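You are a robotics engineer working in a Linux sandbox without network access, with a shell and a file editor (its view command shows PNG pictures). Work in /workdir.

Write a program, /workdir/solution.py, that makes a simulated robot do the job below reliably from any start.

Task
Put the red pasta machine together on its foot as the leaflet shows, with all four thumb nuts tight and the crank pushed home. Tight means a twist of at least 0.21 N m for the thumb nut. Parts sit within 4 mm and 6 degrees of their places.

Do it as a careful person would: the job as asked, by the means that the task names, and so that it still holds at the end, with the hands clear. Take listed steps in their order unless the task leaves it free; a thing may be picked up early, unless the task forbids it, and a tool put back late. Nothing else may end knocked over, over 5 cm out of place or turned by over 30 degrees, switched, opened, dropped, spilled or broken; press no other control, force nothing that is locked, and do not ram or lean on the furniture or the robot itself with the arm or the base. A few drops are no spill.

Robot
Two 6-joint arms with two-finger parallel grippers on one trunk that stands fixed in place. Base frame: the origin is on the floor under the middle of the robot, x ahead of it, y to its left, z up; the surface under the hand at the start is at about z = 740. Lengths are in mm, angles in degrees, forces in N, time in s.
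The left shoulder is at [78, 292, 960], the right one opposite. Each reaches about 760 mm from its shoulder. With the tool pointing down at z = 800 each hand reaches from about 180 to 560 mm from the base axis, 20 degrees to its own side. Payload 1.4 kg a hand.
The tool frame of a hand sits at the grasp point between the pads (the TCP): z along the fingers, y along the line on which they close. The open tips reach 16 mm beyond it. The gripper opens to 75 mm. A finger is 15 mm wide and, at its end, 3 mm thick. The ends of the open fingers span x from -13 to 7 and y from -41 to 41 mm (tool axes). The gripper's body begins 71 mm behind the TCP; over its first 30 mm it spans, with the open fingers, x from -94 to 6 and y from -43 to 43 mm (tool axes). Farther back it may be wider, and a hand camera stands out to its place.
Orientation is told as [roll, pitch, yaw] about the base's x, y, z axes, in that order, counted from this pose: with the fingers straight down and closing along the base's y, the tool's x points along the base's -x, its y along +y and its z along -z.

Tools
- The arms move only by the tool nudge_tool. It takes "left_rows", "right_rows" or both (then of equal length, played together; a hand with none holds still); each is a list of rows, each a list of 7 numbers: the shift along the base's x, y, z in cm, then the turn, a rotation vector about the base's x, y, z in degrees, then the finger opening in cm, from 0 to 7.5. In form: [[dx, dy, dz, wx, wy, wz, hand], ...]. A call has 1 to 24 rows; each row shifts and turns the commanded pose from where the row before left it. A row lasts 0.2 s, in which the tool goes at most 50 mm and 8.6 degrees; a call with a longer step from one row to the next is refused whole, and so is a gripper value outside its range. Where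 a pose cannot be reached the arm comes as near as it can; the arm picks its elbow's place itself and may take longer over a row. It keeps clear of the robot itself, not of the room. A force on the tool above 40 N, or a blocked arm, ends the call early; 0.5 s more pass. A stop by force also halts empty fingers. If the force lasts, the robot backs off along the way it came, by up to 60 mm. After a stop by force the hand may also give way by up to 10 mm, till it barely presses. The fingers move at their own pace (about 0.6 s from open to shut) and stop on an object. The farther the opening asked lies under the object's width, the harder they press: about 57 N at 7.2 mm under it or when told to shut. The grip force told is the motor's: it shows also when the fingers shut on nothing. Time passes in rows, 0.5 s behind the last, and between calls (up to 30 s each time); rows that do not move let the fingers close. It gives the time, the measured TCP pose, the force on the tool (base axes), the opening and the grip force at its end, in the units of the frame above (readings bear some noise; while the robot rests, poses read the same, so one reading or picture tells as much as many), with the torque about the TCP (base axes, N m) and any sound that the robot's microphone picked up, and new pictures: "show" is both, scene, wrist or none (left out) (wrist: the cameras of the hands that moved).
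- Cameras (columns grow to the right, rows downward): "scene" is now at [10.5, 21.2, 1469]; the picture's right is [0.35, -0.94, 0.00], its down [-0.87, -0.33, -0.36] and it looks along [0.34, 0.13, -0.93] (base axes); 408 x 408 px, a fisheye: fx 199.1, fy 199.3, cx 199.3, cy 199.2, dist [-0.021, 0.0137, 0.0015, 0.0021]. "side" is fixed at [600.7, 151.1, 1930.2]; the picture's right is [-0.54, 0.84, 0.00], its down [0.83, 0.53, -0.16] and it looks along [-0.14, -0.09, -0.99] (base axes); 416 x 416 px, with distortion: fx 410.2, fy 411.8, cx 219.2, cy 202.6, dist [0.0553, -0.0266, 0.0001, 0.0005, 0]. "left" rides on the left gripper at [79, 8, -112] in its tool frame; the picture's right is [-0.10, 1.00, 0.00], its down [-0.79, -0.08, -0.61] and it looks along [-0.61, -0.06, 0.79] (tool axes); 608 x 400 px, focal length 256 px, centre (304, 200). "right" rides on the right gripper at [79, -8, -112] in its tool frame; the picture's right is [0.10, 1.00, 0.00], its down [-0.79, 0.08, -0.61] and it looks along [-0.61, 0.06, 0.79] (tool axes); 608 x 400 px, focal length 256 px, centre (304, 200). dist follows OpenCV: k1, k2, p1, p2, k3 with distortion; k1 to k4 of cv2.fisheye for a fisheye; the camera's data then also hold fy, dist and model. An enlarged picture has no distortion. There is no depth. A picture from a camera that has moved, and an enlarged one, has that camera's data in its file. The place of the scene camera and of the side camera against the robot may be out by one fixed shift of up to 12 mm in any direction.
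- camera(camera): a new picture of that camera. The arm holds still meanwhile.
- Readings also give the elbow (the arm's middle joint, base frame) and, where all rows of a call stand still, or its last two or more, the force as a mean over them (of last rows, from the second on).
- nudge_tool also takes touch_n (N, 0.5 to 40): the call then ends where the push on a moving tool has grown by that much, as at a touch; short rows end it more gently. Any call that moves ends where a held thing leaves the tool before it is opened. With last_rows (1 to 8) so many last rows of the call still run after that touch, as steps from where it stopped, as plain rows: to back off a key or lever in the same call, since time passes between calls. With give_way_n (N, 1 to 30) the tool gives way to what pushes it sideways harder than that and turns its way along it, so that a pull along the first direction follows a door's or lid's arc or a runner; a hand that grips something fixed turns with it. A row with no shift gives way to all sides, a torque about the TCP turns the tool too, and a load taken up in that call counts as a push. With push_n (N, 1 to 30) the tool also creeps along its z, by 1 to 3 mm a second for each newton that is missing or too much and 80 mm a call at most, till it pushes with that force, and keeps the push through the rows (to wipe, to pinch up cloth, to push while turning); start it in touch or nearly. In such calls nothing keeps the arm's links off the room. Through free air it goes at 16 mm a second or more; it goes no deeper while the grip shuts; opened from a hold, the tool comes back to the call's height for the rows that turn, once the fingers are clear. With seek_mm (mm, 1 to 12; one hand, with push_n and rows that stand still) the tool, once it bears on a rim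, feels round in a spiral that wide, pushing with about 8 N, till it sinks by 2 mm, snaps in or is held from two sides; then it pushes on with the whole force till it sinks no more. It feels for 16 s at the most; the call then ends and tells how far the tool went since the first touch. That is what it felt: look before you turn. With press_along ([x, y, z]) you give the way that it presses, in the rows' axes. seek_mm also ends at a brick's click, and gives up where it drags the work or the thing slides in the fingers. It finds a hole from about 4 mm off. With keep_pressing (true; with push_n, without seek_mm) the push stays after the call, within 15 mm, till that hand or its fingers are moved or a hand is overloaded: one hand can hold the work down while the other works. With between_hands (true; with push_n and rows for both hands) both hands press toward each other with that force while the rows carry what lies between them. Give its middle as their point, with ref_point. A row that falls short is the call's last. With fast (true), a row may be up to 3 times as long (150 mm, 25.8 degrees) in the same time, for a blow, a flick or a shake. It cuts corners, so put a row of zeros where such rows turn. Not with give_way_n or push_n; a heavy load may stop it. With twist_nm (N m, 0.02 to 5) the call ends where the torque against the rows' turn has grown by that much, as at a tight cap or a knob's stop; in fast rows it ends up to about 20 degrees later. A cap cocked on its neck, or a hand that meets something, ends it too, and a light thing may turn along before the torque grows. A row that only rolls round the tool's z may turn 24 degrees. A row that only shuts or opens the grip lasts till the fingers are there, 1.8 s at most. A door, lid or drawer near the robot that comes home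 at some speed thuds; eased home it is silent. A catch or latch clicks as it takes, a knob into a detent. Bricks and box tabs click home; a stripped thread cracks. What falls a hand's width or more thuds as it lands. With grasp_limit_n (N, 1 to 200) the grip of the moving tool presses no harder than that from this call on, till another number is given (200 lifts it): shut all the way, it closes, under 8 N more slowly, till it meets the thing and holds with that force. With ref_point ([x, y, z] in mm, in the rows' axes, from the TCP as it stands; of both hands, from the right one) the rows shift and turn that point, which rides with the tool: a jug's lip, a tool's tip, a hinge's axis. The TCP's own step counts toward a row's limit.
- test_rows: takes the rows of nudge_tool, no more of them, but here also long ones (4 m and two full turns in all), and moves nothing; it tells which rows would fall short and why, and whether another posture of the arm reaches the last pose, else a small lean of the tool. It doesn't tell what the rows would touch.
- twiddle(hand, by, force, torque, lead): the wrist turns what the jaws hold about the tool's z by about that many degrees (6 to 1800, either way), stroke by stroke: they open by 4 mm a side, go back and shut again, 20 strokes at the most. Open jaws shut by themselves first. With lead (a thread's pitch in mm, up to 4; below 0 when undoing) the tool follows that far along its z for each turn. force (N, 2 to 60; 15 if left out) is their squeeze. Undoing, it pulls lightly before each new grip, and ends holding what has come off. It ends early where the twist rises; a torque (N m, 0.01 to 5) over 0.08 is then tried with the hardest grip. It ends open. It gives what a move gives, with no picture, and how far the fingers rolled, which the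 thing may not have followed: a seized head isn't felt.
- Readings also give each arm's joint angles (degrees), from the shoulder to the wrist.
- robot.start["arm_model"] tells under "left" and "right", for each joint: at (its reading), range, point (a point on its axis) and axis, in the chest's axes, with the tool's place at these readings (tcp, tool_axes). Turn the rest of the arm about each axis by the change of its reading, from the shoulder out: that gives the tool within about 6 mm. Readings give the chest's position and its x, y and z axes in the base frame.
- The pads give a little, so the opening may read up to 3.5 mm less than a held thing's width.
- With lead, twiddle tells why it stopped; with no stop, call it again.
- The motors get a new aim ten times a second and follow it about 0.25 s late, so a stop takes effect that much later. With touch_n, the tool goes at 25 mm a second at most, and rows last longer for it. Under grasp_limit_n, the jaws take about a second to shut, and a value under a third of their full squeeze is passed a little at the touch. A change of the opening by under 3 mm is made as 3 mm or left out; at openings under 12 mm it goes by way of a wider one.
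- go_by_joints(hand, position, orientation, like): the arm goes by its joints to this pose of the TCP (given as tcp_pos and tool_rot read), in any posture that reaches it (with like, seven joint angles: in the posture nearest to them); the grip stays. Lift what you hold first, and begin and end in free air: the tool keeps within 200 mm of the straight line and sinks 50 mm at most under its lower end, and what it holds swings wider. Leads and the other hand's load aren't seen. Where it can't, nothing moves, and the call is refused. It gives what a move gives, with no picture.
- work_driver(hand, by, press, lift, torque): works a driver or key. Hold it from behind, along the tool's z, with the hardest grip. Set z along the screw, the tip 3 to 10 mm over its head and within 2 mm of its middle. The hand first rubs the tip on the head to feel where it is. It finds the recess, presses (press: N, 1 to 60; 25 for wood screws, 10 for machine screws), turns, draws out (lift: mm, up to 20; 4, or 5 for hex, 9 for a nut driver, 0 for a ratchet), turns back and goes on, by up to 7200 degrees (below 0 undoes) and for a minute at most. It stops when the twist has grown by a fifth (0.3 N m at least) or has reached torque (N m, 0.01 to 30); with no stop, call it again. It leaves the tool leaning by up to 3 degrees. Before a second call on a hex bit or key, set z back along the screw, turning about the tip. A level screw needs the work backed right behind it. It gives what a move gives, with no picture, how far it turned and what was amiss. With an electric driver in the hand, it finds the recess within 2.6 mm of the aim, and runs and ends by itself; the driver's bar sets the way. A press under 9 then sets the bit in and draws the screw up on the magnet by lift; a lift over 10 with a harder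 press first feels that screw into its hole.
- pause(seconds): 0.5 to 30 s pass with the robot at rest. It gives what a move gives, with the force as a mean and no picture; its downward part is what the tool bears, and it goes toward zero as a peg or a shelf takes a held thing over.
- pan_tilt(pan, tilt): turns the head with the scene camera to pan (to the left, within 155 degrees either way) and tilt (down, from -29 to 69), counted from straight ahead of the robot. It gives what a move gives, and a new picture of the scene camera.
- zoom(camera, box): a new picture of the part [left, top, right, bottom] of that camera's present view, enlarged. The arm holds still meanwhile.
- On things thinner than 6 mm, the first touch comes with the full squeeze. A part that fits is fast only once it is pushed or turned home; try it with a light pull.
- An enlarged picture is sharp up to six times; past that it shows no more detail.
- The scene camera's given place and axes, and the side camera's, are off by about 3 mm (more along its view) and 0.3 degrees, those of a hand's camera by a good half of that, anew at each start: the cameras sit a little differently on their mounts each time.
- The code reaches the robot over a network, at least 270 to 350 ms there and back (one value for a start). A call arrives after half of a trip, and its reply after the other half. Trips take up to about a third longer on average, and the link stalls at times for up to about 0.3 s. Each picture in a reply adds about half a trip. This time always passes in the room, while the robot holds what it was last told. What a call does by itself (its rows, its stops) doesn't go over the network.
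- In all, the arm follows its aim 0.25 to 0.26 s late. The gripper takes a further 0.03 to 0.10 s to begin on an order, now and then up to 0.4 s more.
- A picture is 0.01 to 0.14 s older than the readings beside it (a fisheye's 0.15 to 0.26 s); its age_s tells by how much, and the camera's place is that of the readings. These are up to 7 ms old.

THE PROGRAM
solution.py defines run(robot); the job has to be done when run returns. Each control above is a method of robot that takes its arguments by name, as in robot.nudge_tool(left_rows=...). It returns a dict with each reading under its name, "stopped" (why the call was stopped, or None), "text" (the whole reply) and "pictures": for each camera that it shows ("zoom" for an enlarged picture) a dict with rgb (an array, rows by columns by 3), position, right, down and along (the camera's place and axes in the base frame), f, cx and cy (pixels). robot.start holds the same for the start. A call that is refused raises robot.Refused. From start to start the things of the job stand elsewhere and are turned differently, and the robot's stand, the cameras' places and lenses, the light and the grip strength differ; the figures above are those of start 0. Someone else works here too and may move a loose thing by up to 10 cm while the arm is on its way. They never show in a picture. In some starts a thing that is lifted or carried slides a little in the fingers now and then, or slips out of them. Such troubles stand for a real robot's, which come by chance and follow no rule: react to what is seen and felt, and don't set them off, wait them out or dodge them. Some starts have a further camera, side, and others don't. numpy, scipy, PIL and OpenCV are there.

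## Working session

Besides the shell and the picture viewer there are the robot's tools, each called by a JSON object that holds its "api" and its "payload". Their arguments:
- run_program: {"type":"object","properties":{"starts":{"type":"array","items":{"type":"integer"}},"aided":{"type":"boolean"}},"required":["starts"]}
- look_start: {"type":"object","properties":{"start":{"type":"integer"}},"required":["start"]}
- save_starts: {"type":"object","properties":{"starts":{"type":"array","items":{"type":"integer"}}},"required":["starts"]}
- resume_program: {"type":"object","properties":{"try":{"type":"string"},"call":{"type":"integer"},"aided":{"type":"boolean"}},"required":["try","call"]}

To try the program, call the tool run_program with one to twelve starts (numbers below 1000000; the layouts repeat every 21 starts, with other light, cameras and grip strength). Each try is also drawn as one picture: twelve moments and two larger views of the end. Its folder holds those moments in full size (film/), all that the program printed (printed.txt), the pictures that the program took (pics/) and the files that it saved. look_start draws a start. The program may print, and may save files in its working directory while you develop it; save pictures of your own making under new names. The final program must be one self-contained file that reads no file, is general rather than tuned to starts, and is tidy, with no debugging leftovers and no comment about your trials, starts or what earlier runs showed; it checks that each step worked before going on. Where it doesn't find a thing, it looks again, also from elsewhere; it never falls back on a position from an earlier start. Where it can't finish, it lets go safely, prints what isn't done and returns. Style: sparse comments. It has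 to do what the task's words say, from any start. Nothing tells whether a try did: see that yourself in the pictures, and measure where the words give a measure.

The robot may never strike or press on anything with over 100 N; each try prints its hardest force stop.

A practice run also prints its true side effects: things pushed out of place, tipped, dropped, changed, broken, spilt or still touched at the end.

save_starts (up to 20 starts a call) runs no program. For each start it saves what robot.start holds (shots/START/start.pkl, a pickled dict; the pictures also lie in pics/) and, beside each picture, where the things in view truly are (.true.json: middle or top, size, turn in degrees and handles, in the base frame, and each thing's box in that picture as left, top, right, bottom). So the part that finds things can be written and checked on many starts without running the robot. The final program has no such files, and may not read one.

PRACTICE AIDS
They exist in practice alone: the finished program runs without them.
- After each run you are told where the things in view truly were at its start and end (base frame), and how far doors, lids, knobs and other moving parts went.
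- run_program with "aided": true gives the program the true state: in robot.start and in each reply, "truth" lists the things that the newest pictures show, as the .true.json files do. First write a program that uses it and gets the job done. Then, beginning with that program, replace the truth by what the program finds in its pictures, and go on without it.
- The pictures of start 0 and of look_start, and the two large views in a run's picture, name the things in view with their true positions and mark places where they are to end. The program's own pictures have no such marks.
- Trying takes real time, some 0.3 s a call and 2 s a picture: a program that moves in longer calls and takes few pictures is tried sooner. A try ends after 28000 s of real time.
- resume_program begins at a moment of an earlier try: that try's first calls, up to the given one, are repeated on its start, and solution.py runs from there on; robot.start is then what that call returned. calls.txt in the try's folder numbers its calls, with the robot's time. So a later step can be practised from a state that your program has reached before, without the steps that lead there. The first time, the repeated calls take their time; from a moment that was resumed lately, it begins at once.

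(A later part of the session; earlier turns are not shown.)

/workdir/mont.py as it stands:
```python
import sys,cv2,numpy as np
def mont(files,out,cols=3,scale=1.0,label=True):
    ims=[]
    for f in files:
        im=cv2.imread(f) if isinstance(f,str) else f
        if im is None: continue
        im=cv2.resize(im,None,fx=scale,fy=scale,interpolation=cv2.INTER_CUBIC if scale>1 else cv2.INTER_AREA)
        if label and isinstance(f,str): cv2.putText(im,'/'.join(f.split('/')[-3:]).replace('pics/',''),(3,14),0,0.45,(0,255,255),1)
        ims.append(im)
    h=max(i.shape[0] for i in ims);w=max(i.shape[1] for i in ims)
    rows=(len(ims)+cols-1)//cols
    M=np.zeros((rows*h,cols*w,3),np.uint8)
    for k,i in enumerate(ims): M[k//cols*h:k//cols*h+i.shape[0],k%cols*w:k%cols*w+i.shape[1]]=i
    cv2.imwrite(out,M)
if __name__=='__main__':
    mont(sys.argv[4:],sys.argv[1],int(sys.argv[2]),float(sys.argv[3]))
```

```bash
cd /workdir && cat src/i_hands.py
```

```text
# ---------------------------------------------------------------- handling

WEIGHTS = {'dial frame': 3.0, 'crank frame': 3.0, 'chute': 1.0, 'scraper': 0.1, 'bearing': 0.2, 'roller': 1.2,
           'yoke': 0.5, 'nut': 0.1, 'hopper': 0.5, 'crank': 0.5}
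# The hand's camera sees these along their length, so the head's has to help.
END_ON = ('scraper', 'roller')
NUT_OPENING, NUT_ADVANCE, LIGHT_GRIP, TWIST, PUSH = 46.0, 0.85, 12, 0.26, 32.0


class Hands:
    """Fetches parts, carries them and sets them down or in."""

    def __init__(self, arms, bench, eyes, planner):
        self.arms, self.bench, self.eyes, self.planner = arms, bench, eyes, planner
        self.gauged, self.crank_drift = set(), 0.0

    def travel(self, arm, goal, opening=None):
        if slack(goal) < 0:
            raise Trouble('out of reach')
        for other in self.arms:
            if other is not arm and not other.parked:
                arm.parked = True
                self.travel(other, PARK)
        if arm.adrift or arm.calls > 12 and not arm.held:
            arm.reset_command()
        opening = arm.opening if opening is None else opening
        path = [arm.q]
        for corner in self.planner.route(arm, goal, opening):
            path += arm.sweep(path[-1], corner, 30 if arm.held else 42)
            path[-1:] = [(path[-2] + 3 * corner) / 4, corner]
        arm.follow(path[1:], opening)
        arm.parked = goal is PARK or goal is ALOFT
        arm.pulse_leads = {way: lead / 2 for way, lead in arm.pulse_leads.items()}
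        log('  travel', arm.name, len(path), 'rows; miss', arm.q - goal, arm.tool()[:3, 3] - arm.tool(goal)[:3, 3], 'bias', arm.bias)  # DEBUG

    def gauge(self, arm):
        """Learns an arm's errors from pictures of its fingers and of the foot."""
        if arm in self.gauged:
            return
        s, middle, good = arm.side, self.bench.foot.place[:3, 3], 0
        for k, (at, lean, yaw) in enumerate((((-115, 120, 192), 10, 10), ((-85, 90, 182), 25, -70), ((-65, 60, 192), 30, 60))):
            tool = pose(rz(-35 * s) @ ry(-lean) @ rz(yaw * s) @ DOWN, middle + np.array(at) * (1, s, 1))
            self.travel(arm, arm.joints(tool), 75)
            if k == 0:
                self.eyes.gauge_fingers(arm, self.eyes.look(arm, apply(arm.tool(), [(0, -42, 16), (0, 42, 16), (0, 0, -30)]), 8))
            good += self.eyes.anchor(arm, self.eyes.look(arm))
        if good < 2:
            raise Trouble(f'the {arm.name} hand does not see the foot')
        self.gauged.add(arm)

    def pick(self, thing, move):
        """Pinches a part as planned and lifts it."""
        arm, opening = move.arm, np.clip(move.span + 2 * move.gap, 12, 75)
        self.gauge(arm)
        tool = thing.place @ move.tool
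        self.travel(arm, arm.joints(shifted(tool, HOVER * way_out(tool))), opening)
        kind, was = thing.kind, thing.place
        if not self.eyes.spot(arm, thing, 5):
            raise Lost(thing)
        if thing.kind != kind or norm(offset(thing.place, was)[3:]) > 25:
            raise Trouble(f'the {kind} is not as it seemed')
        tool = thing.place @ move.tool
        arm.follow(arm.line(shifted(tool, 14 * way_out(tool)), 10))
        self.eyes.spot(arm, thing, 2)
        tool = thing.place @ move.tool
        lowest = np.vstack([apply(tool, LOWEST), finger_centres(tool[None], np.array([opening]))[0]])
        grazing = (lowest[:, 2] - self.bench.floor(lowest)).min() < 3
        for height, tolerance in ((14, (4, 0.4 * move.gap, 5, 3, 4, 3)), (2 * grazing, (1.8, 0.4 * move.gap, 1.5, 3, 4, 3))):
            goal = shifted(tool, height * way_out(tool))
            if height < 14:
                arm.follow(arm.line(goal, 8), free=not grazing)
            arm.trim(goal, apply(goal, PINCH), np.kron(np.eye(2), goal[:3, :3].T) / np.c_[list(tolerance)], 2)
            log('   at', height, 'miss in tool', np.kron(np.eye(2), goal[:3, :3].T) @ offset(arm.tool(), goal))  # DEBUG
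        if grazing:
            arm.press(arm.line(shifted(tool, -1.5 * UP))[-1:] * 2, [np.zeros(6)] * 2, PINCH)
            log('   grazed at', offset(arm.tool(), tool))  # DEBUG
        for dips in range(3):
            above = (apply(arm.tool(), PINCH) - apply(tool, PINCH))[2]
            if above > 3 and dips < 2:
                arm.dip(above, PINCH, 0.5)
                log('   dipped from', above, 'to', offset(arm.tool(), tool))  # DEBUG
        if above < (4.5 if kind == 'scraper' else 7):
            arm.grip(0)
        log('   width', arm.width, 'of', move.width)  # DEBUG
        if not max(move.width - 5, 1) < arm.width < move.span + 3:
            self.let_go(arm, opening)
            thing.upset = True
            raise Lost(thing) if len(thing.failures) > 3 - 2 * thing.unproven else Trouble(f'missed the {thing.kind}')
        grip = inv(thing.place) @ arm.tool()
        slid = move.tool[:3, 1] @ (apply(move.tool, PINCH) - apply(grip, PINCH)) * move.tool[:3, 1]
        share = np.clip((arm.width - move.width) / (move.span - move.width + 1e-6), 0, 1)
        across = unit(share * move.tool[:3, 1] + (1 - share) * move.grip[:3, 1])
        slid += across @ (apply(move.grip, PINCH) - apply(move.tool, PINCH)) * across
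        squared = angle(grip[:3, 1], across) * unit(np.cross(grip[:3, 1], across))
        arm.in_hand = arm.last_seen = arm.as_taken = inv(nudged(grip, np.r_[slid, squared], apply(grip, PINCH)))
        arm.held, arm.weight, thing.unproven = thing, WEIGHTS[thing.kind], False
        arm.follow(arm.line(shifted(arm.tool(), HOVER * way_out(arm.tool())), 12))
        view = self.eyes.look(arm, apply(thing.place, thing.shape.corners), 12 + norm(squared) / 2)
        if not self.eyes.gauge_load(arm, view, 1.5 + norm(squared) / 25):
            raise Trouble(f'the {thing.kind} is not seen in the hand')

    def drag(self, thing, push):
        """Pushes a part over the table."""
        arm, way, was = push.arm, unit(push.shift), thing.middle()
        self.gauge(arm)
        self.travel(arm, arm.joints(shifted(push.tool, 40 * UP)), push.width)
        for doubt, height in ((5, 20), (2, 0)):
            if not self.eyes.spot(arm, thing, doubt) and doubt == 5:
                raise Lost(thing)
            options = self.planner.pushes(thing, way, push.at, [arm], push.tool)
            if not options or norm(thing.middle() - was) > 25:
                raise Trouble(f'the {thing.kind} is not as it seemed')
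            push = min(options, key=lambda other: other.cost + norm(other.shift - push.shift) / 3)
            log('   touch %.1f' % push.cost, thing.middle(), push.normal, push.width, push.shift)  # DEBUG
            start = shifted(push.tool, height * UP - 4 * push.normal)
            if norm(offset(start, arm.tool())[3:]) > 6:
                self.travel(arm, arm.joints(shifted(start, 20 * UP)), push.width)
            arm.follow(arm.line(start, 8), push.width)
        tool, normal, shift = push.tool, push.normal, push.shift
        arm.trim(start, apply(start, PINCH), np.diag([0.5, 0.5, 0.5, 0.1, 0.1, 0.1]), 2)
        log('   above', offset(arm.tool(), start), 'lean', lean(tool), arm.q)  # DEBUG
        gone = np.r_[0, 1, 2.5, np.arange(5, norm(shift) + 4, 5.0)]
        path = arm.joints(np.array([shifted(tool, far * way - min(far / 2, 3) * UP - max(3 - far, 0) * normal) for far in gone]))
        if slack(path).min() < -1:
            raise Trouble('out of reach')
        arm.press(path, np.outer(np.minimum(gone / 10, 1), np.r_[0.4 * (way - UP), 0, 0, 0]), (0, 0, 10))
        log('   dragged', offset(arm.tool(), tool), 'of', shift, arm.force)  # DEBUG
        thing.place, thing.upset = pushed(thing, push.at, (arm.tool()[:3, 3] - tool[:3, 3]) * (1, 1, 0)), True
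        arm.follow(arm.line(shifted(arm.tool(), 36 * UP), 8), free=False)
        if not self.eyes.spot(arm, thing, 8, False):
            self.bench.things.remove(thing)

    def let_go(self, arm, opening, height=HOVER):
        """Opens the hand and draws it back."""
        arm.held, arm.weight = None, 0.0
        arm.grip(opening)
        tool = arm.tool()
        paths = [arm.joints(np.array([shifted(tool, far * way) for far in np.linspace(0, height, 6)[1:]]))
                 for way in (way_out(tool), unit(way_out(tool) - tool[:3, 2]), -tool[:3, 2])]
        paths = [path for path in paths if slack(path).min() > min(2, slack(arm.q) - 0.5)]
        arm.follow(paths[0] if paths else arm.sweep(arm.q, arm.q - (0, height / 8, 0, 0, 0, 0), 10))

    def release_opening(self, arm):
        """How wide the fingers have room to open."""
        for gap in (9, 6, 4):
            width = np.clip(arm.width + 2 * gap + 2, 12, 75)
            tips = finger_centres(arm.tool()[None], np.array([width]))
            if self.planner.clearance(tips, np.tile(FINGER_BALLS[:, 3], 2), [arm.held], 3, False)[0] > 1:
                break
        return width

    def holding(self, arm, place):
        return place @ inv(arm.in_hand)

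    def set_down(self, arm, target):
        thing = arm.held
        self.travel(arm, arm.joints(self.holding(arm, shifted(target.place, target.entry * UP))))
        self.eyes.gauge_load(arm, self.eyes.look(arm, apply(thing.place, thing.shape.corners), 12))
        self.stir(arm, target, -5, 0.5, np.zeros(7))
        for _ in range(3):
            depth = self.depth(arm, target)
            if depth > -2.5:
                break
            self.stir(arm, target, depth - 7, 0.5, np.zeros(3))
        log('   set down at', offset(thing.place, target.place))  # DEBUG
        if self.depth(arm, target) > 15:
            raise Trouble(f'the {thing.kind} does not reach the table')
        self.let_go(arm, self.release_opening(arm))
        thing.place = self.bench.rested(thing.shape, levelled(thing), thing.middle())
        thing.moves += 1
        if not self.eyes.spot(arm, thing, 5):
            raise Lost(thing)

    def put_back(self, arm):
        """Draws the part in the hand out of wherever it is, and sets it down on a free spot."""
        thing = arm.held
        if self.planner.clearance(apply(thing.place, thing.shape.at)[None], 0, [thing], table=False)[0] < 4:
            top = self.bench.foot.place[2, 3] + STUD_TOP + 15 - apply(thing.place, thing.shape.corners)[:, 2].min()
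            arm.follow(arm.line(shifted(arm.tool(), np.clip(top, 10, 125) * UP), 8), free=False)
        usual = [nearest_rest(thing), RESTS[thing.kind][0]]
        hanging = [ry(-lean) @ DOWN @ arm.in_hand[:3, :3] for lean in (0, 25)]
        for rests, count, leeway in ((usual, 140, 1), (usual, 2000, 3), (hanging, 2000, 3), (hanging, 2000, 12)):
            spot = self.planner.best_target(arm, self.planner.spots(thing, rests, count), leeway)
            if spot:
                thing.upset = rests is hanging
                return self.set_down(arm, spot)
        raise Trouble(f'there is no place to set the {thing.kind} down')

    def watch(self, arm, target, margin):
        """Sets the arm's error and the part's place in the hand right, by a picture of the part and its seat."""
        thing = arm.held
        gate = shifted(target.gate(), -4 * target.way)
        view = self.eyes.look(arm, np.vstack([apply(p, thing.shape.corners) for p in (thing.place, gate)]), margin)
        head = self.eyes.anchor(arm, view) and thing.kind in END_ON and self.eyes.glance(thing.middle())
        if not self.eyes.gauge_load(arm, view, 1.0, head):
            raise Trouble(f'the {thing.kind} is not seen in the hand')

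    def aim(self, arm, target, gate):
        """Lines the part up so that the shoulder alone can take it to the gate."""
        weights = np.diag(1 / np.array(GATES[arm.held.kind][1]))
        for look in range(3):
            self.watch(arm, target, 22)
            for pulses in range(3):
                step, miss = arm.correction(self.holding(arm, gate), gate[:3, 3], weights, later=[1])
                step[1] = 0 if 0.2 < step[1] < 1.3 else step[1] - 0.6
                log('    aim', offset(arm.held.place, gate), 'miss %.1f' % miss)  # DEBUG
                if miss < 1 + 0.2 * look and not step[1] or not step.any():
                    break
                arm.pulse(step)
            if pulses < 2:
                break
        if arm.held.kind in ROUND:
            target.adopt(arm.held.place, ROUND[arm.held.kind])

    def depth(self, arm, target):
        """How far the part still is from its target."""
        return (arm.held.place[:3, 3] - target.place[:3, 3]) @ target.way

    def stir(self, arm, target, depth, push, sways, oval=(1, 1), plumb=False):
        """Presses the part toward a depth, while a sideways force of the given sizes goes round an oval."""
        now = self.depth(arm, target)
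        line = shifted(arm.held.place, -now * target.way) if plumb else target.place
        places = [shifted(line, d * target.way) for d in np.linspace(now, depth, len(sways) + 1)[1:]]
        if sways[-1] > 1.5:
            places = places[-1:] * len(places)
        first = self.bench.foot.place[:3, 0]
        axes, phases = np.array([first, np.cross(target.way, first)]), np.arange(len(sways)) * np.pi / 4
        forces = np.c_[np.cos(phases), np.sin(phases)] * oval * np.c_[sways] @ axes - push * target.way
        twists = 0.11 * sways * np.sin(phases / 2) * (arm.held.kind == 'scraper' and sways[-1] > 1.5 and oval[0] == 1)
        self.force_through(arm, places, np.c_[forces, np.outer(twists, UP)])

    def force_through(self, arm, places, wrenches):
        path = arm.joints(self.holding(arm, np.array(places)))
        if slack(path).min() < -1:
            raise Trouble('out of reach')
        arm.press(path, wrenches, arm.in_hand[:3, 3])

    def sink(self, arm, target):
        """Lowers the part to its target, feeling round wherever it sticks; tells whether it has got there."""
        narrows, ovals = map(np.array, zip(*GATES[arm.held.kind][0].items()))
        narrows = narrows - norm(target.place[:3, 3] - target.seat[:3, 3])
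        stuck = 0
        while stuck < 3:
            depth = self.depth(arm, target)
            if depth < 1.2 or stuck and depth < min(4, narrows[narrows > 0].min() - 2):
                return True
            if stuck:
                stop, oval = depth - 3.5, ovals[np.argmin(np.abs(narrows - depth))]
                self.stir(arm, target, stop, 1.8, np.linspace(0.4, 1.6, 22) + 0.8 * stuck, oval)
            else:
                stop = max(*(narrows[narrows < depth + 2] - 4), depth - 28, -2.5)
                plumb = depth > narrows.max() and target.way[2] > 0.9
                self.stir(arm, target, stop, 2.2, np.full(int((depth - stop) / 5) + 7, 1 - 0.5 * plumb), plumb=plumb)
            log('   sink', stuck, 'at', offset(arm.held.place, target.place), 'stop %.1f' % stop, arm.force)  # DEBUG
            stuck = 0 if self.depth(arm, target) < stop + 1.8 else stuck + 1
        return False

    def approaches(self, arm, target):
        """The lead-ins that the arm has reach and room for, best first."""
        gate, rated = target.gate(), []
        for first, stages in lead_ins(arm.held.kind):
            tools = self.holding(arm, gate @ np.array([first] + [stage[0] for stage in stages]))
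            q, cost = self.planner.strain(arm, tools, 10 * UP, 25, 1)
            if np.isfinite(cost).all():
                room = self.planner.arm_clearance(arm, q, [arm.width], [arm.held], 4).min()
                outward = gate[:3, :3] @ stages[0][1][:3] @ unit((gate[:3, 3] - self.bench.foot.place[:3, 3]) * X)
                rated.append((cost.max() - 2 * room - 3 * outward * (arm.held.kind == 'bearing'), first, stages))
        return [(first, stages) for _, first, stages in sorted(rated, key=lambda r: r[0])[:2]] or [(np.eye(4), [])]

    def lead_in(self, arm, gate, first, stages):
        down = np.r_[-1.5 * UP, 0, 0, 0]
        places, wrenches = [gate @ shifted(first, -z * UP) for z in (-1, 1, 2.5, 2.5)], [down] * 4
        for place, wrench, rows in stages:
            start, before, step = places[-1], wrenches[-1], offset(gate @ place, places[-1])
            wrench = down + np.kron(np.eye(2), gate[:3, :3]) @ wrench
            for share in np.linspace(0, 1, rows + 1)[1:]:
                places.append(nudged(start, share * step))
                wrenches.append(before + share * (wrench - before))
        self.force_through(arm, places, wrenches)
        log('   led in to', offset(arm.held.place, gate))  # DEBUG

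    def insert(self, arm, target):
        """Takes the part in the hand through its gate and down to its seat."""
        kind, ways = arm.held.kind, self.approaches(arm, target)
        self.travel(arm, arm.joints(self.holding(arm, shifted(target.gate() @ ways[0][0], 14 * target.way))))
        self.watch(arm, target, 200)
        if kind == 'nut':
            return self.start_nut(arm, target)
        along, swing = target.place[:3, 1], arm.jacobian(target.place[:3, 3])[:3, 1]
        aside = np.clip(12 * (swing @ along) / swing[2], -2, 2) * (kind == 'roller')
        sight = (target.gate() - arm.camera())[:3, 3]
        doubtful = np.r_[0, 0, 0, 0.3 * UP] if kind in END_ON else np.r_[unit(sight - sight @ target.way * target.way), 0, 0, 0]
        for attempt, farther in enumerate((0, 1.5, 0, -1.5, 3, -3)):
            first, stages = ways[attempt // 2 % len(ways)]
            gate = nudged(target.gate(), farther * doubtful)
            arm.follow(arm.line(self.holding(arm, shifted(gate @ first, aside * along + 5 * target.way)), 6), free=not attempt)
            self.aim(arm, target, shifted(gate @ first, aside * along))
            if stages:
                self.lead_in(arm, gate, first, stages)
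            if self.sink(arm, target) and kind == 'chute':
                self.stir(arm, target, target.seat[2, 3] - target.place[2, 3] - 2, 1.8, np.linspace(0.8, 3, 20), (1, 0.3))
            self.watch(arm, target, 22)
            off = offset(arm.held.place, target.place)[:3]
            log('   ended at', offset(arm.held.place, target.place), 'aside', aside)  # DEBUG
            deep, sideways = self.depth(arm, target) < (8 if kind == 'crank' else 4.3), np.cross(off, target.way)
            if deep and norm(sideways @ along if kind in END_ON else sideways) < 4 and angle(arm.held.place[:3, 1], along) < 4:
                return
            aside = np.clip(aside - 0.6 * off @ along, -3, 3) * (kind in END_ON)
        raise Trouble(f'the {kind} does not go in')

    def peck(self, arm, target):
        """Lowers the nut onto its stud; tells whether the tip has entered."""
        goal, touches = 4.5, 0
        while touches < 2 and goal > -8 and self.depth(arm, target) > 8:
            arm.dip(self.depth(arm, target) - goal, arm.in_hand[:3, 3], 0.6)
            log('   dipped to', offset(arm.held.place, target.place), arm.force)  # DEBUG
            touching = self.depth(arm, target) < 11 or norm(arm.force) > 10
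            goal, touches = goal - (2.5 if touching else 5), touches + touching
        self.watch(arm, target, 22)
        log('   nut at', offset(arm.held.place, target.place))  # DEBUG
        return self.depth(arm, target) < 8.5 and norm(offset(arm.held.place, target.place)[:2]) < 4.5

    def start_nut(self, arm, target):
        """Sets the nut on its stud and gives it a first turn.

        The camera tells distance poorly, so each try goes to where the stud is likeliest to be after the misses."""
        arm.follow(arm.line(self.holding(arm, shifted(target.gate(), 10 * UP)), 6))
        target.place = self.eyes.gauge_stud(arm, target.place)
        sight = unit((target.place - arm.camera())[:3, 3] * (1, 1, 0))
        grid = np.mgrid[-4:3:0.25, -2:2:0.25].reshape(2, -1).T
        spots, odds = grid @ [sight, np.cross(UP, sight)], np.exp(-norm((grid + (0.6, 0.1)) / (1.5, 0.6), axis=1) ** 2 / 2)
        for _ in range(16):
            likeliest = max(spots, key=lambda spot: odds @ np.exp(-norm(spots - spot, axis=1) ** 2))
            self.aim(arm, target, shifted(target.gate(), likeliest))
            if self.peck(arm, target):
                break
            odds *= 1 - 0.8 * np.exp(-norm((spots - (arm.held.place - target.place)[:3, 3])[:, :2], axis=1) ** 2)
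            for _ in range(4):
                if self.depth(arm, target) < 12:
                    arm.pulse(arm.sinking(self.depth(arm, target) - 15, arm.in_hand[:3, 3]))
        else:
            raise Trouble('the nut does not go on')
        start = shifted(target.place, (self.depth(arm, target) - 2) * UP)
        places = np.array([start @ pose(rz(-a)) for a in range(8, 180, 8)])
        q, cost = self.planner.strain(arm, self.holding(arm, places), 20 * UP, 36, 6)
        free = np.isfinite(cost)
        free[free] = self.planner.arm_clearance(arm, q[free], [arm.width + 14], [arm.held], 6) > -1
        count = int(np.cumprod(free).sum())
        log('   first stroke', count * 8)  # DEBUG
        if count:
            self.force_through(arm, places[:count], [np.r_[-1.8 * UP, 0, 0, 0]] * count)

    def twists(self, arm, nut, path):
        """Makes a stroke in short steps, and yields the twist about the nut's axis after each."""
        aims = [arm.rest_aim(q) + way * arm.band(q) for q, way in zip(path, arm.leads(path, arm.LEAST_STEP))]
        for i in range(2, min(len(path), 23), 2):
            arm.send([aims[i - 1], aims[i], aims[i]])
            yield arm.torque[2] + np.cross((arm.tool() - nut.place)[:3, 3], arm.force)[2] / 1000

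    def tighten(self, arm, nut, path, idle, firm):
        """A stroke with the hardest grip; counts on the steps in a row in which the nut withstands the twist."""
        try:
            for twist, friction in zip(self.twists(arm, nut, path), idle):
                firm = (firm + 1) * (twist - friction > TWIST)
                log('    twist %.2f idle %.2f' % (twist, friction))  # DEBUG
                if firm > 1:
                    break
        except Slipped:
            firm += 1
        arm.grip(NUT_OPENING, LIGHT_GRIP)
        if arm.adrift:
            arm.reset_command()
        return firm

    def screw_down(self, nut, seat):
        """Runs a nut down its stud with a light grip, then with the hardest till it is tight.

        The joints' friction shows in the twist, so a stroke with open fingers is made first to tell it."""
        nut.place = shifted(seat, (nut.place - seat)[2, 3] * UP)
        arm, tools = self.planner.stroke(nut)
        log('== screw', arm.name, 'lean', lean(tools[0]), 'range', 6 * (len(tools) - 1))  # DEBUG
        self.gauge(arm)
        self.travel(arm, arm.joints(shifted(tools[0], 24 * way_out(tools[0]))), NUT_OPENING)
        self.eyes.anchor(arm, self.eyes.look(arm), nut)
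        arm.follow(arm.line(tools[0], 8))
        tools, turns = inv(nut.place) @ tools, (len(tools) - 1) / 60
        lead, idle, firm, seen = np.zeros(6), [], 0, True
        try:
            for count in range(int(18 / turns)):
                if count % 3 == 0 or idle or not seen:
                    seen = self.eyes.gauge_nut(arm, nut, seat)
                    goal = nut.place @ tools[0]
                    arm.trim(goal, apply(goal, PINCH), np.kron(np.eye(2), goal[:3, :3].T) / np.c_[[2, 3, 2, 4, 5, 20]], 2)
                height, path = (nut.place - seat)[2, 3], arm.joints(nut.place @ tools)
                log('   height %.2f' % height)  # DEBUG
                legs = []
                if idle or not seen:
                    arm.grip(0)
                    if abs(arm.width - 26) > 4:
                        nut.failures.append((arm, tools[0]))
                        raise Trouble('missed the nut') if seen or len(nut.failures) < 3 else Lost(nut)
                if idle:
                    firm = self.tighten(arm, nut, path, idle, firm)
                    if firm > 1 and height < 2:
                        return
                elif height < 0.4 or count * turns > 12:
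                    arm.grip(NUT_OPENING)
                    idle = list(self.twists(arm, nut, path))
                else:
                    legs = [(paced(path), 0)]
                last = len(path) - 1 if legs else np.argmin(norm(path - arm.q, axis=1))
                arm.stride(legs + [(paced(path[last::-1]), NUT_OPENING)], lead, grasp_limit_n=LIGHT_GRIP)
                lead = np.clip(lead + 0.6 * (path[0] - arm.q), -2, 2)
                nut.place = shifted(nut.place, -min(NUT_ADVANCE * turns, height) * UP)
            raise Trouble('the nut does not get tight')
        finally:
            self.let_go(arm, NUT_OPENING, 30)

    def swing_down(self, arm, seat):
        """Lets the crank down along its arc, the handle turning in a light grip."""
        start, tool = offset(inv(seat) @ arm.held.place, np.eye(4))[4], arm.tool()
        handles = np.array([apply(seat @ pose(ry(a)), HANDLE) for a in np.linspace(start, 0, 19)])
        q, cost = self.planner.strain(arm, raised(np.array([tool] * 19), handles - handles[0] + 1.5 * seat[:3, 1]), 20 * UP, 30, 2)
        free = np.isfinite(cost)
        free[free] = self.planner.arm_clearance(arm, q[free], [arm.width + 10], [arm.held], 6) > -1
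        count = int(np.cumprod(free).sum())
        log('   swing down from', start, 'steps', count)  # DEBUG
        if count > 1:
            arm.grip(0, 3)
            arm.follow(q[1:count], free=False)

    def push_home(self, crank, seat):
        """Takes the crank by its hub, turns it to hang straight down and presses it in."""
        way, crank.place = seat[:3, 1], seat
        arm, grip = self.planner.pushing_grip(crank, seat)
        log('== push', arm.name, (seat @ grip)[:3, 2], arm.joints(seat @ grip))  # DEBUG
        self.gauge(arm)
        tool = shifted(seat @ grip, -8 * way)
        self.travel(arm, arm.joints(shifted(tool, 35 * way_out(tool))), 42)
        try:
            off = self.eyes.gauge_crank(arm, crank, seat)
            tool = seat @ pose(ry(off[4]), (0, min(off[1], 0), 0)) @ grip
            for height in (14, 0):
                goal = shifted(tool, height * way_out(tool))
                arm.follow(arm.line(goal, 8))
                self.eyes.anchor(arm, self.eyes.look(arm, apply(seat, crank.shape.corners), 40))
                arm.trim(goal, apply(goal, PINCH), np.kron(np.eye(2), goal[:3, :3].T) / np.c_[[1.5, 3, 1.5, 3, 4, 3]], 2)
            arm.grip(0)
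            log('   width', arm.width)  # DEBUG
            if abs(arm.width - 19) > 3:
                crank.failures.append((arm, grip))
                raise Trouble('missed the crank')
            goal = nudged(arm.tool(), np.r_[(0.5 - off[1]) * way, -(off[4] + self.crank_drift) * way], seat[:3, 3])
            for _ in range(2):
                arm.follow(arm.line(goal, 3), free=False)
            ramp = PUSH * np.r_[np.linspace(0, 1, 11), np.ones(5), np.linspace(1, 0, 8)]
            arm.press([arm.joints(goal)] * len(ramp), np.outer(ramp, np.r_[way, 0, 0, 0]), apply(inv(goal), seat[:3, 3]))
            log('   pushed', offset(arm.tool(), goal), arm.force)  # DEBUG
        finally:
            self.let_go(arm, 42, 35)
        off = self.eyes.gauge_crank(arm, crank, seat)
        self.crank_drift = np.clip(self.crank_drift + 0.4 * off[4], -6, 6)
        if off[1] < -3.8 or abs(off[4]) > 3.5:
            raise Trouble('the crank is not home')


class Lost(Trouble):
    """A part is not where it was."""

    def __init__(self, thing):
        super().__init__(f'the {thing.kind} is gone')
        self.thing = thing
```

```bash
cd /workdir && cat src/j_job.py; cat x2.py; cat mk.sh; cat lg.sh
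```

```text
# ---------------------------------------------------------------- the job

# Where a hand looks round from, and how it is turned there.
LOOKOUTS = [((520, 270, 910), -55), ((330, 170, 1010), -45), ((400, 300, 1000), 10)]


class Job:
    def __init__(self, robot):
        self.bench, self.arms = Bench(), [Arm(robot, name) for name in SIDES]
        self.eyes, self.planner = Eyes(robot, self.bench, self.arms), Planner(self.bench, self.arms)
        self.hands = Hands(self.arms, self.bench, self.eyes, self.planner)
        self.to_do, self.placed, self.unfound = [slot for step in STEPS for slot in step], None, []

    def begin(self):
        for arm in self.arms:
            lifted = np.r_[0.7 * arm.q[0], PARK[1:]]
            arm.follow(arm.sweep(arm.q, lifted) + arm.sweep(lifted, ALOFT))
            arm.parked = True
        self.eyes.survey()

    def seat(self, slot):
        return self.bench.foot.place @ pose(rz(slot[2]), slot[1])

    def shift(self, thing, dearest=70):
        """One go at bringing a part to a handier place; tells whether there was a way."""
        goals = goals_for(thing.kind, self.seat(next(slot for slot in self.to_do if slot[0] == thing.kind)))
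        move = self.planner.plan(thing, goals, True)
        if move:
            self.carry(thing, move, goals)
            return True
        cost, push = self.planner.drag(thing)
        if cost < dearest:
            log('== drag', thing.kind, push.arm.name, thing.middle(), push.shift, 'cost %.1f' % cost)  # DEBUG
            thing.moves += 1
            self.hands.drag(thing, push)
        return cost < dearest

    def clear_back(self):
        """Fetches a part that the machine would hide from the hands; tells whether there was one."""
        for thing in self.bench.things:
            x, y, _ = apply(inv(self.bench.foot.place), thing.middle())
            if x > 50 and abs(y) < 170 and thing.kind not in FRAMES and thing.moves < 12:
                if np.isinf(self.planner.hardship(thing, thing.place)) and self.fetch([thing]):
                    return True
        return False

    def fetch(self, things):
        """One go at bringing one of these parts within reach, if need be by moving its neighbours away."""
        loose = [t for t in self.bench.things if not t.fitted and not self.bench.in_machine(t)]
        things = [t for t in things if t in loose]
        gaps = {other: min(t.shape.distance(apply(inv(t.place) @ other.place, other.shape.at)).min() for t in things)
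                for other in loose if things and other not in things and not other.moves}
        neighbours = sorted((other for other in gaps if gaps[other] < 125), key=gaps.get)
        return any(self.shift(t) for t in things + neighbours) or any(self.shift(t, np.inf) for t in things)

    def carry(self, thing, move, goals):
        """Picks a part up; gives the goal that it can be taken to, or sets it down."""
        arm = move.arm
        log('== %s %s from' % (thing.kind, arm.name), thing.middle(), 'to', move.target.place[:3, 3], 'cost %.1f final %d rough %d gap %d' % (move.cost, move.target.final, move.rough, move.gap), 'lean', lean(thing.place @ move.tool), lean(move.target.place @ move.grip), 'slant', rotvec(inv(move.grip) @ move.tool).round(), 'pinch', apply(move.grip, PINCH), move.grip[:3, 1])  # DEBUG
        thing.failures.append((arm, move.tool))
        self.hands.pick(thing, move)
        target = self.planner.best_target(arm, goals if move.target.final else [move.target])
        target = target or self.planner.best_target(arm, self.planner.waystations(thing, goals))
        if not target:
            return self.hands.put_back(arm)
        if target.final:
            return target
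        self.hands.set_down(arm, target)
        thing.failures.pop()

    def mount(self, kind, seat):
        """One go at bringing a part of this kind to its seat or nearer to it."""
        goals, things = goals_for(kind, seat), [t for t in self.bench.things if t.kind == kind and not t.fitted]
        for thing, goal in itertools.product(filter(self.bench.in_machine, things), goals):
            if misfit(thing, goal.seat) < 1:
                thing.place, thing.fitted, self.placed = shifted(goal.seat, 6 * UP * (kind == 'nut')), True, thing
                return
        plans = [plan for plan in ((self.planner.plan(t, goals), t) for t in things) if plan[0]]
        if not plans:
            if self.fetch(things):
                return
            raise Trouble(f'no {kind} can be reached')
        move, thing = min(plans, key=lambda plan: plan[0].cost + 6 * (not plan[0].target.final))
        arm, target = move.arm, self.carry(thing, move, goals)
        if not target:
            return
        log('   goal', offset(target.place, seat), 'lean', lean(target.place @ inv(arm.in_hand)))  # DEBUG
        self.hands.insert(arm, target)
        thing.fitted, self.placed, thing.failures = True, thing, []
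        if kind == 'crank':
            self.hands.swing_down(arm, seat)
        self.hands.let_go(arm, self.hands.release_opening(arm))
        if kind not in ('nut', 'crank') and not self.eyes.check_seat(arm, thing, target.seat):
            self.placed = None
            raise Trouble(f'the {kind} does not sit right')

    def step(self, slot):
        """One go at a step of the leaflet; tells whether it is done."""
        kind, seat = slot[0], self.seat(slot)
        if not any(t.fitted for t in self.bench.things) and self.clear_back():
            return False
        if not self.placed:
            self.mount(kind, seat)
            if self.placed and kind in ('nut', 'crank'): self.checkpoint()  # DEBUG
        if not self.placed:
            return False
        if kind == 'nut':
            self.hands.screw_down(self.placed, seat)
        if kind == 'crank':
            self.hands.push_home(self.placed, seat)
        self.placed = None
        return True

    def search(self):
        """Looks for the missing parts from the head, then through the hands' cameras."""
        for arm in self.arms:
            if np.abs(arm.q - ALOFT).max() > 12:
                self.hands.travel(arm, ALOFT)
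        self.eyes.look_over()
        for arm, (at, yaw) in itertools.product(self.arms, LOOKOUTS):
            if self.bench.missing():
                self.hands.gauge(arm)
                self.hands.travel(arm, arm.joints(pose(rz(yaw * arm.side) @ ry(-15) @ DOWN, np.multiply(at, (1, arm.side, 1)))))
                self.eyes.look_round(arm)
        self.unfound = self.bench.missing()
        if self.unfound:
            self.bench.phantoms = []

    def empty_hands(self, trouble=None):
        for arm in self.arms:
            thing = arm.held
            if thing and thing.fitted:
                self.hands.let_go(arm, arm.width + 16)
            elif thing and (isinstance(trouble, Slipped) or arm.width < 1):
                place = thing.place
                self.hands.let_go(arm, max(arm.opening, 30))
                if not self.eyes.find_fallen(arm, thing, place):
                    self.bench.things.remove(thing)
            elif thing:
                self.hands.put_back(arm)

    def recover(self, trouble):
        if isinstance(trouble, Lost):
            self.bench.things.remove(trouble.thing)
            self.bench.phantoms += [trouble.thing] * trouble.thing.unproven
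            self.placed = None
        self.empty_hands(trouble)

    def work(self):
        trouble, setbacks = None, 0
        while self.to_do and setbacks < 30:
            try:
                if trouble:
                    self.recover(trouble)
                trouble, puzzled, kind = None, trouble and setbacks > 3 and not self.placed, self.to_do[0][0]
                self.checkpoint()  # DEBUG
                at_hand = self.placed or any(t.kind == kind and not t.fitted for t in self.bench.things)
                if self.bench.missing() != self.unfound or not at_hand or puzzled:
                    self.search()
                setbacks += 0.5
                if self.step(self.to_do[0]):
                    self.to_do, setbacks = self.to_do[1:], 0
            except Exception as error:
                if isinstance(error, Done): raise  # DEBUG
                trouble, setbacks = error, setbacks + 1
                log('TROUBLE', error if isinstance(error, Trouble) else traceback.format_exc())  # DEBUG
                self.troubles = getattr(self, 'troubles', 0) + 1  # DEBUG
                if self.troubles > SETUP.get('troubles', 4): raise  # DEBUG
        if self.to_do:
            raise trouble or Trouble(f'no headway with the {self.to_do[0][0]}')

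    def finish(self):
        """Leaves the hands empty and clear."""
        for arm in self.arms:
            for action in (self.empty_hands, lambda: self.hands.travel(arm, PARK)):
                try:
                    action()
                except Exception as error:
                    print(f'The {arm.name} hand could not be cleared: {error}')


def run(robot):
    job = Job(robot)
    try:
        job.begin()
        job.work()
    except Exception as error:
        print(f'Stopped: {error}')
    job.finish()
    print('Not done: ' + ', '.join(kind for kind, _, _ in job.to_do) if job.to_do else 'The pasta machine is put together.')
def fetch_job(job):
    def step(self, slot):
        if self.clear_back(): return False
        P = self.planner
        rated = [(min((c[0] for _, c, _ in P.pickable(t, P.grasps(t.kind), t.place).values()), default=99), t) for t in self.bench.things if t.kind != 'nut' and not t.fitted]
        hard = [t for c, t in sorted(rated, key=lambda r: -r[0]) if c > 90]
        log('hard', [(t.kind, t.middle().round(), round(c)) for c, t in rated if c > 12])
        if any(self.fetch([t]) for t in hard): return False
        flat = [t for t in self.bench.things if t.kind == 'scraper' and abs(t.place[2, 2]) < 0.5]
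        if not flat: raise Done()
        job.to_do = [s for st in STEPS for s in st]; Job.step = step0
        return False
    step0 = Job.step; Job.step = step
    job.work()
#!/bin/bash
# usage: mk.sh '{"until":10}' [extra.py]
cd /workdir; echo "${1:-{\}}" > setup.json; cat src/*.py dev.py $2 > solution.py; python -c "import ast;ast.parse(open('solution.py').read())"; python -m pyflakes solution.py 2>/dev/null | grep -v 'redefinition\|imported but' | head
#!/bin/bash
# lg.sh run from to [pattern]
awk -v a=$2 -v b=$3 '$1 ~ /^[0-9]+$/ && $1>=a && $1<=b' /workdir/runs/$1/log.txt | grep -E "${4:-.}" | sed -E 's/array//g; s/ +/ /g; s/\[ /[/g; s/ \]/]/g' | cut -c1-170
```

```bash
cd /workdir && export OMP_NUM_THREADS=1 OPENBLAS_NUM_THREADS=1; ./lg.sh 026_start39 30 60 | head -60; echo ------; ./lg.sh 026_start26 15 40 | head -60; python mont.py v/a.png 3 1 runs/026_start39/n/0041_spot.jpg runs/026_start39/n/0043_spot.jpg runs/026_start39/n/0054_spot.jpg runs/026_start26/n/0021_spot.jpg runs/026_start26/n/0023_spot.jpg runs/026_start26/n/0034_spot.jpg
```

```text
 30 66 load [-0.61 -0.1 0.03 0.23 1.58 0.51] q 0.82 n 1359
 32 76 travel right 32 rows; miss [-0.18 -0.08 0.44 0.53 0.65 -0.05] [-5.29 -1.27 0.58] bias [0.01 -0.04 -0.39 0.07 -0.12 0.]
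 33 76 load [-0.07 -0.76 0.5 -1.21 0.62 0.29] q 0.84 n 1387
 34 79 set down at [0.49 -2.32 4.19 -1.06 -0.06 0.06]
 37 83 spot [(([-0.29, 0.02, 4.78, -0.8 , 1.35, 0.07]), 'agree 0.91 q 0.87 shown 0.79')]
 37 83 frames [(1971, 140, -120), (1734, 123, 60), (2165, 153, -120), (2034, 127, 60)]
 37 83 CHECKPOINT 19
 37 83 == scraper right from [741.39 1.48 747.48] to [480. -500. 740.] cost 38.3 final 0 rough 1 gap 3 lean 63 27 slant [53. 0. -27.] pinch [0. -67.36 12.67] [-1. -0. -0.
 38 86 reset moved [-0.05 -0.01 0.03 -0.1 0.01 -0.06]
 40 97 travel right 42 rows; miss [0.14 0.3 -0.79 0.03 -0.06 0.05] [1.99 2.49 2.12] bias [-0.03 -0.17 -0.13 0.01 -0.11 -0.04]
 41 97 spot [(([0.5 , 3.5 , -0.28, -0.04, -0.58, -0.5]), 'agree 0.95 q 0.88 shown 0.98')]
 43 100 spot [(([-1.94, 3.18, -0.06, -0.3 , 0.48, 0.09]), 'agree 0.93 q 0.88 shown 0.96')]
 44 102 pulse [0.39 0. 0. -0.33 0. 0.33] got [0.38 0.02 -0.11 -0.02 -0.06 0.37]
 44 102 at 14 miss in tool [0.25 0.76 0.51 0.49 -0.61 0.03]
 46 106 pulse [0. 0. 0. 1.51 -0.17 0.] got [-0.01 -0.03 0.02 0.05 -0.03 0.03]
 47 107 pulse [0. 0. 0. 1.49 -0.18 0.] got [-0. -0.08 0.09 0.06 -0. -0.01]
 47 107 at 0 miss in tool [0.42 -6.31 -0.2 1.02 -0.05 -0.52]
 48 109 dipped from 5.532208612065347 to [3.34 0.33 4.98 0.32 -1.18 0.04]
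 49 111 dipped from 5.117970630967989 to [3.79 0.06 4.97 0.31 -1.27 0.01]
 49 111 width 17.8 of 4.0
 51 114 TROUBLE missed the scraper
 51 114 CHECKPOINT 19
 51 114 == scraper right from [740. 8.69 747.4] to [305. -50. 740.] cost 40.6 final 0 rough 1 gap 3 lean 53 9 slant [-53. -6. 5.] pinch [0. -66.47 12.96] [1. 0. 0.]
 53 126 travel right 37 rows; miss [-0.16 0.43 0.15 0.49 -0.1 -0.33] [-2.76 -2.5 -7.97] bias [0.01 -0.34 -0.19 0.06 0.03 0.07]
 54 126 others [(493, 52, np.True_, ([0.01, 0. , 1.])), (520, 53, np.True_, ([0., 0., 1.])), (1006, 101, np.True_, ([-1. , 0. , -0.03])), (1064, 113, np.True_, ([-1. , 0.
 54 126 spot [(([6.8 , -8.58, -0.91, -20.55, 86.01, -0.29]), 'agree 0.97 q 0.90 shown 0.46')]
 54 126 TROUBLE the scraper is not as it seemed
 54 126 CHECKPOINT 19
 55 132 travel right 19 rows; miss [0.04 -0.06 -0.25 -0.01 -0. 0.21] [-0.33 0.44 2.29] bias [0. -0.32 -0.13 0.07 0.03 0.01]
------
 15 28 anchor [11.94 10.64 10.12 3.45 -2.82 -0.31] q 0.79 n 1999
 15 28 cpu 2.6
 16 36 travel right 13 rows; miss [0.01 0.74 -0.41 0.14 0.23 0.32] [1.14 0.21 -2.83] bias [0.02 -0.28 -0.09 -0.19 0.2 -0.3]
 17 36 anchor [1.95 0.36 3.57 0.58 -0.15 -0.1] q 0.79 n 2615
 18 42 travel right 20 rows; miss [0.04 -0.33 0.28 -0.1 0.06 -0.58] [-1.01 -0.6 0.67] bias [0.01 -0.19 -0.16 -0.16 0.19 -0.16]
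 19 42 anchor [-0.56 1.38 2.94 -0.21 0.75 -0.25] q 0.75 n 2236
 20 47 travel right 16 rows; miss [-0.09 -0.04 -0.32 -0.8 0.07 -0.13] [4.14 -0.89 4.98] bias [0.03 -0.18 -0.08 0.04 0.17 -0.12]
 21 47 spot [(([1.74, -3.67, -0.99, 1. , -1.18, 0.02]), 'agree 0.98 q 0.89 shown 0.67')]
 23 50 spot [(([0.43, 1.1 , 0.77, -0.55, 0.28, -0.1]), 'agree 0.97 q 0.82 shown 0.92')]
 24 52 pulse [0. 0. 0. -1.08 -0.77 0.] got [-0.01 0.05 -0.08 -0.49 -0.5 0.03]
 25 54 pulse [0. 0. 0. -0.56 -0.29 0.] got [-0.01 -0.01 0.05 -0.83 -0.07 -0.01]
 25 54 at 14 miss in tool [-1.24 0.19 0.88 -1.39 0.22 0.27]
 27 58 pulse [0. 0. 0. 0.61 0. 0.] got [-0.03 -0. -0.01 0.01 -0.04 0.03]
 28 59 pulse [0. 0. 0. 0.63 0. 0.] got [-0.01 -0.06 0.1 0.01 0.02 -0.]
 28 59 at 0 miss in tool [-0.94 2.14 0.88 -0.4 -0.16 0.05]
 29 60 width 0.0 of 4.0
 31 64 TROUBLE missed the scraper
 31 64 CHECKPOINT 19
 31 64 == scraper right from [743.54 -164.38 748.57] to [330. -475. 740.] cost 24.2 final 0 rough 1 gap 3 lean 43 27 slant [-29. 0. 20.] pinch [0. 21.36 14.67] [1. 0. 0.]
 31 64 cpu 1.9
 32 67 reset moved [-0. -0.03 0.08 0.01 0.02 0.]
 33 69 travel right 4 rows; miss [0.23 0.07 0.09 -0.48 -0.05 -0.1] [0.33 2.87 -0.17] bias [-0.03 -0.41 0.09 0.04 0.17 0.02]
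 34 69 others [(921, 28, np.True_, ([-0.36, 0.01, 0.93])), (1042, 10, np.True_, ([-0.02, -0. , 1.])), (1527, 102, np.True_, ([-1. , -0.02, 0.04])), (1493, 105, np.True_, 
 34 69 spot [(([-2.86, 8.5 , -0.65, -58.94, 66.12, -2.21]), 'agree 0.87 q 0.81 shown 0.87')]
 34 69 TROUBLE the scraper is not as it seemed
 34 69 CHECKPOINT 19
 34 69 == dial frame left from [715.68 -39.06 770.94] to [408. 444.8 740.] cost 21.9 final 0 rough 1 gap 9 lean 54 54 slant [-0. -0. 40.] pinch [-30. 0. 47.] [0. 1. 0.]
 34 69 cpu 62.6
 35 105 travel right 19 rows; miss [0.1 -0.01 0.3 -0.19 0.29 0.24] [-0.06 -0.34 -1.25] bias [-0.05 -0.4 0.02 0.08 0.1 -0.04]
 36 106 reset moved [-0.07 -0.09 -0.08 -0.07 -0.11 0.09]
 37 110 travel left 13 rows; miss [0.06 -0.29 0.76 -0.41 0.07 0.38] [-1.37 0.16 -1.52] bias [-0.05 -0.06 -0.39 0. -0.15 0.03]
 38 110 fingers [-1.06 -1.31 -1.75 0.37 -0.5 0.29] q 0.73 n 1130
 39 110 anchor [8.91 -10.57 0.73 -3.15 0.42 2.27] q 0.82 n 2013
 39 110 cpu 2.6
 40 118 travel left 13 rows; miss [-0.02 0.53 -0.24 -0.31 0.1 0.22] [1.96 -0.97 -1.77] bias [-0.05 -0.2 -0.33 0.08 -0.17 -0.03]
```

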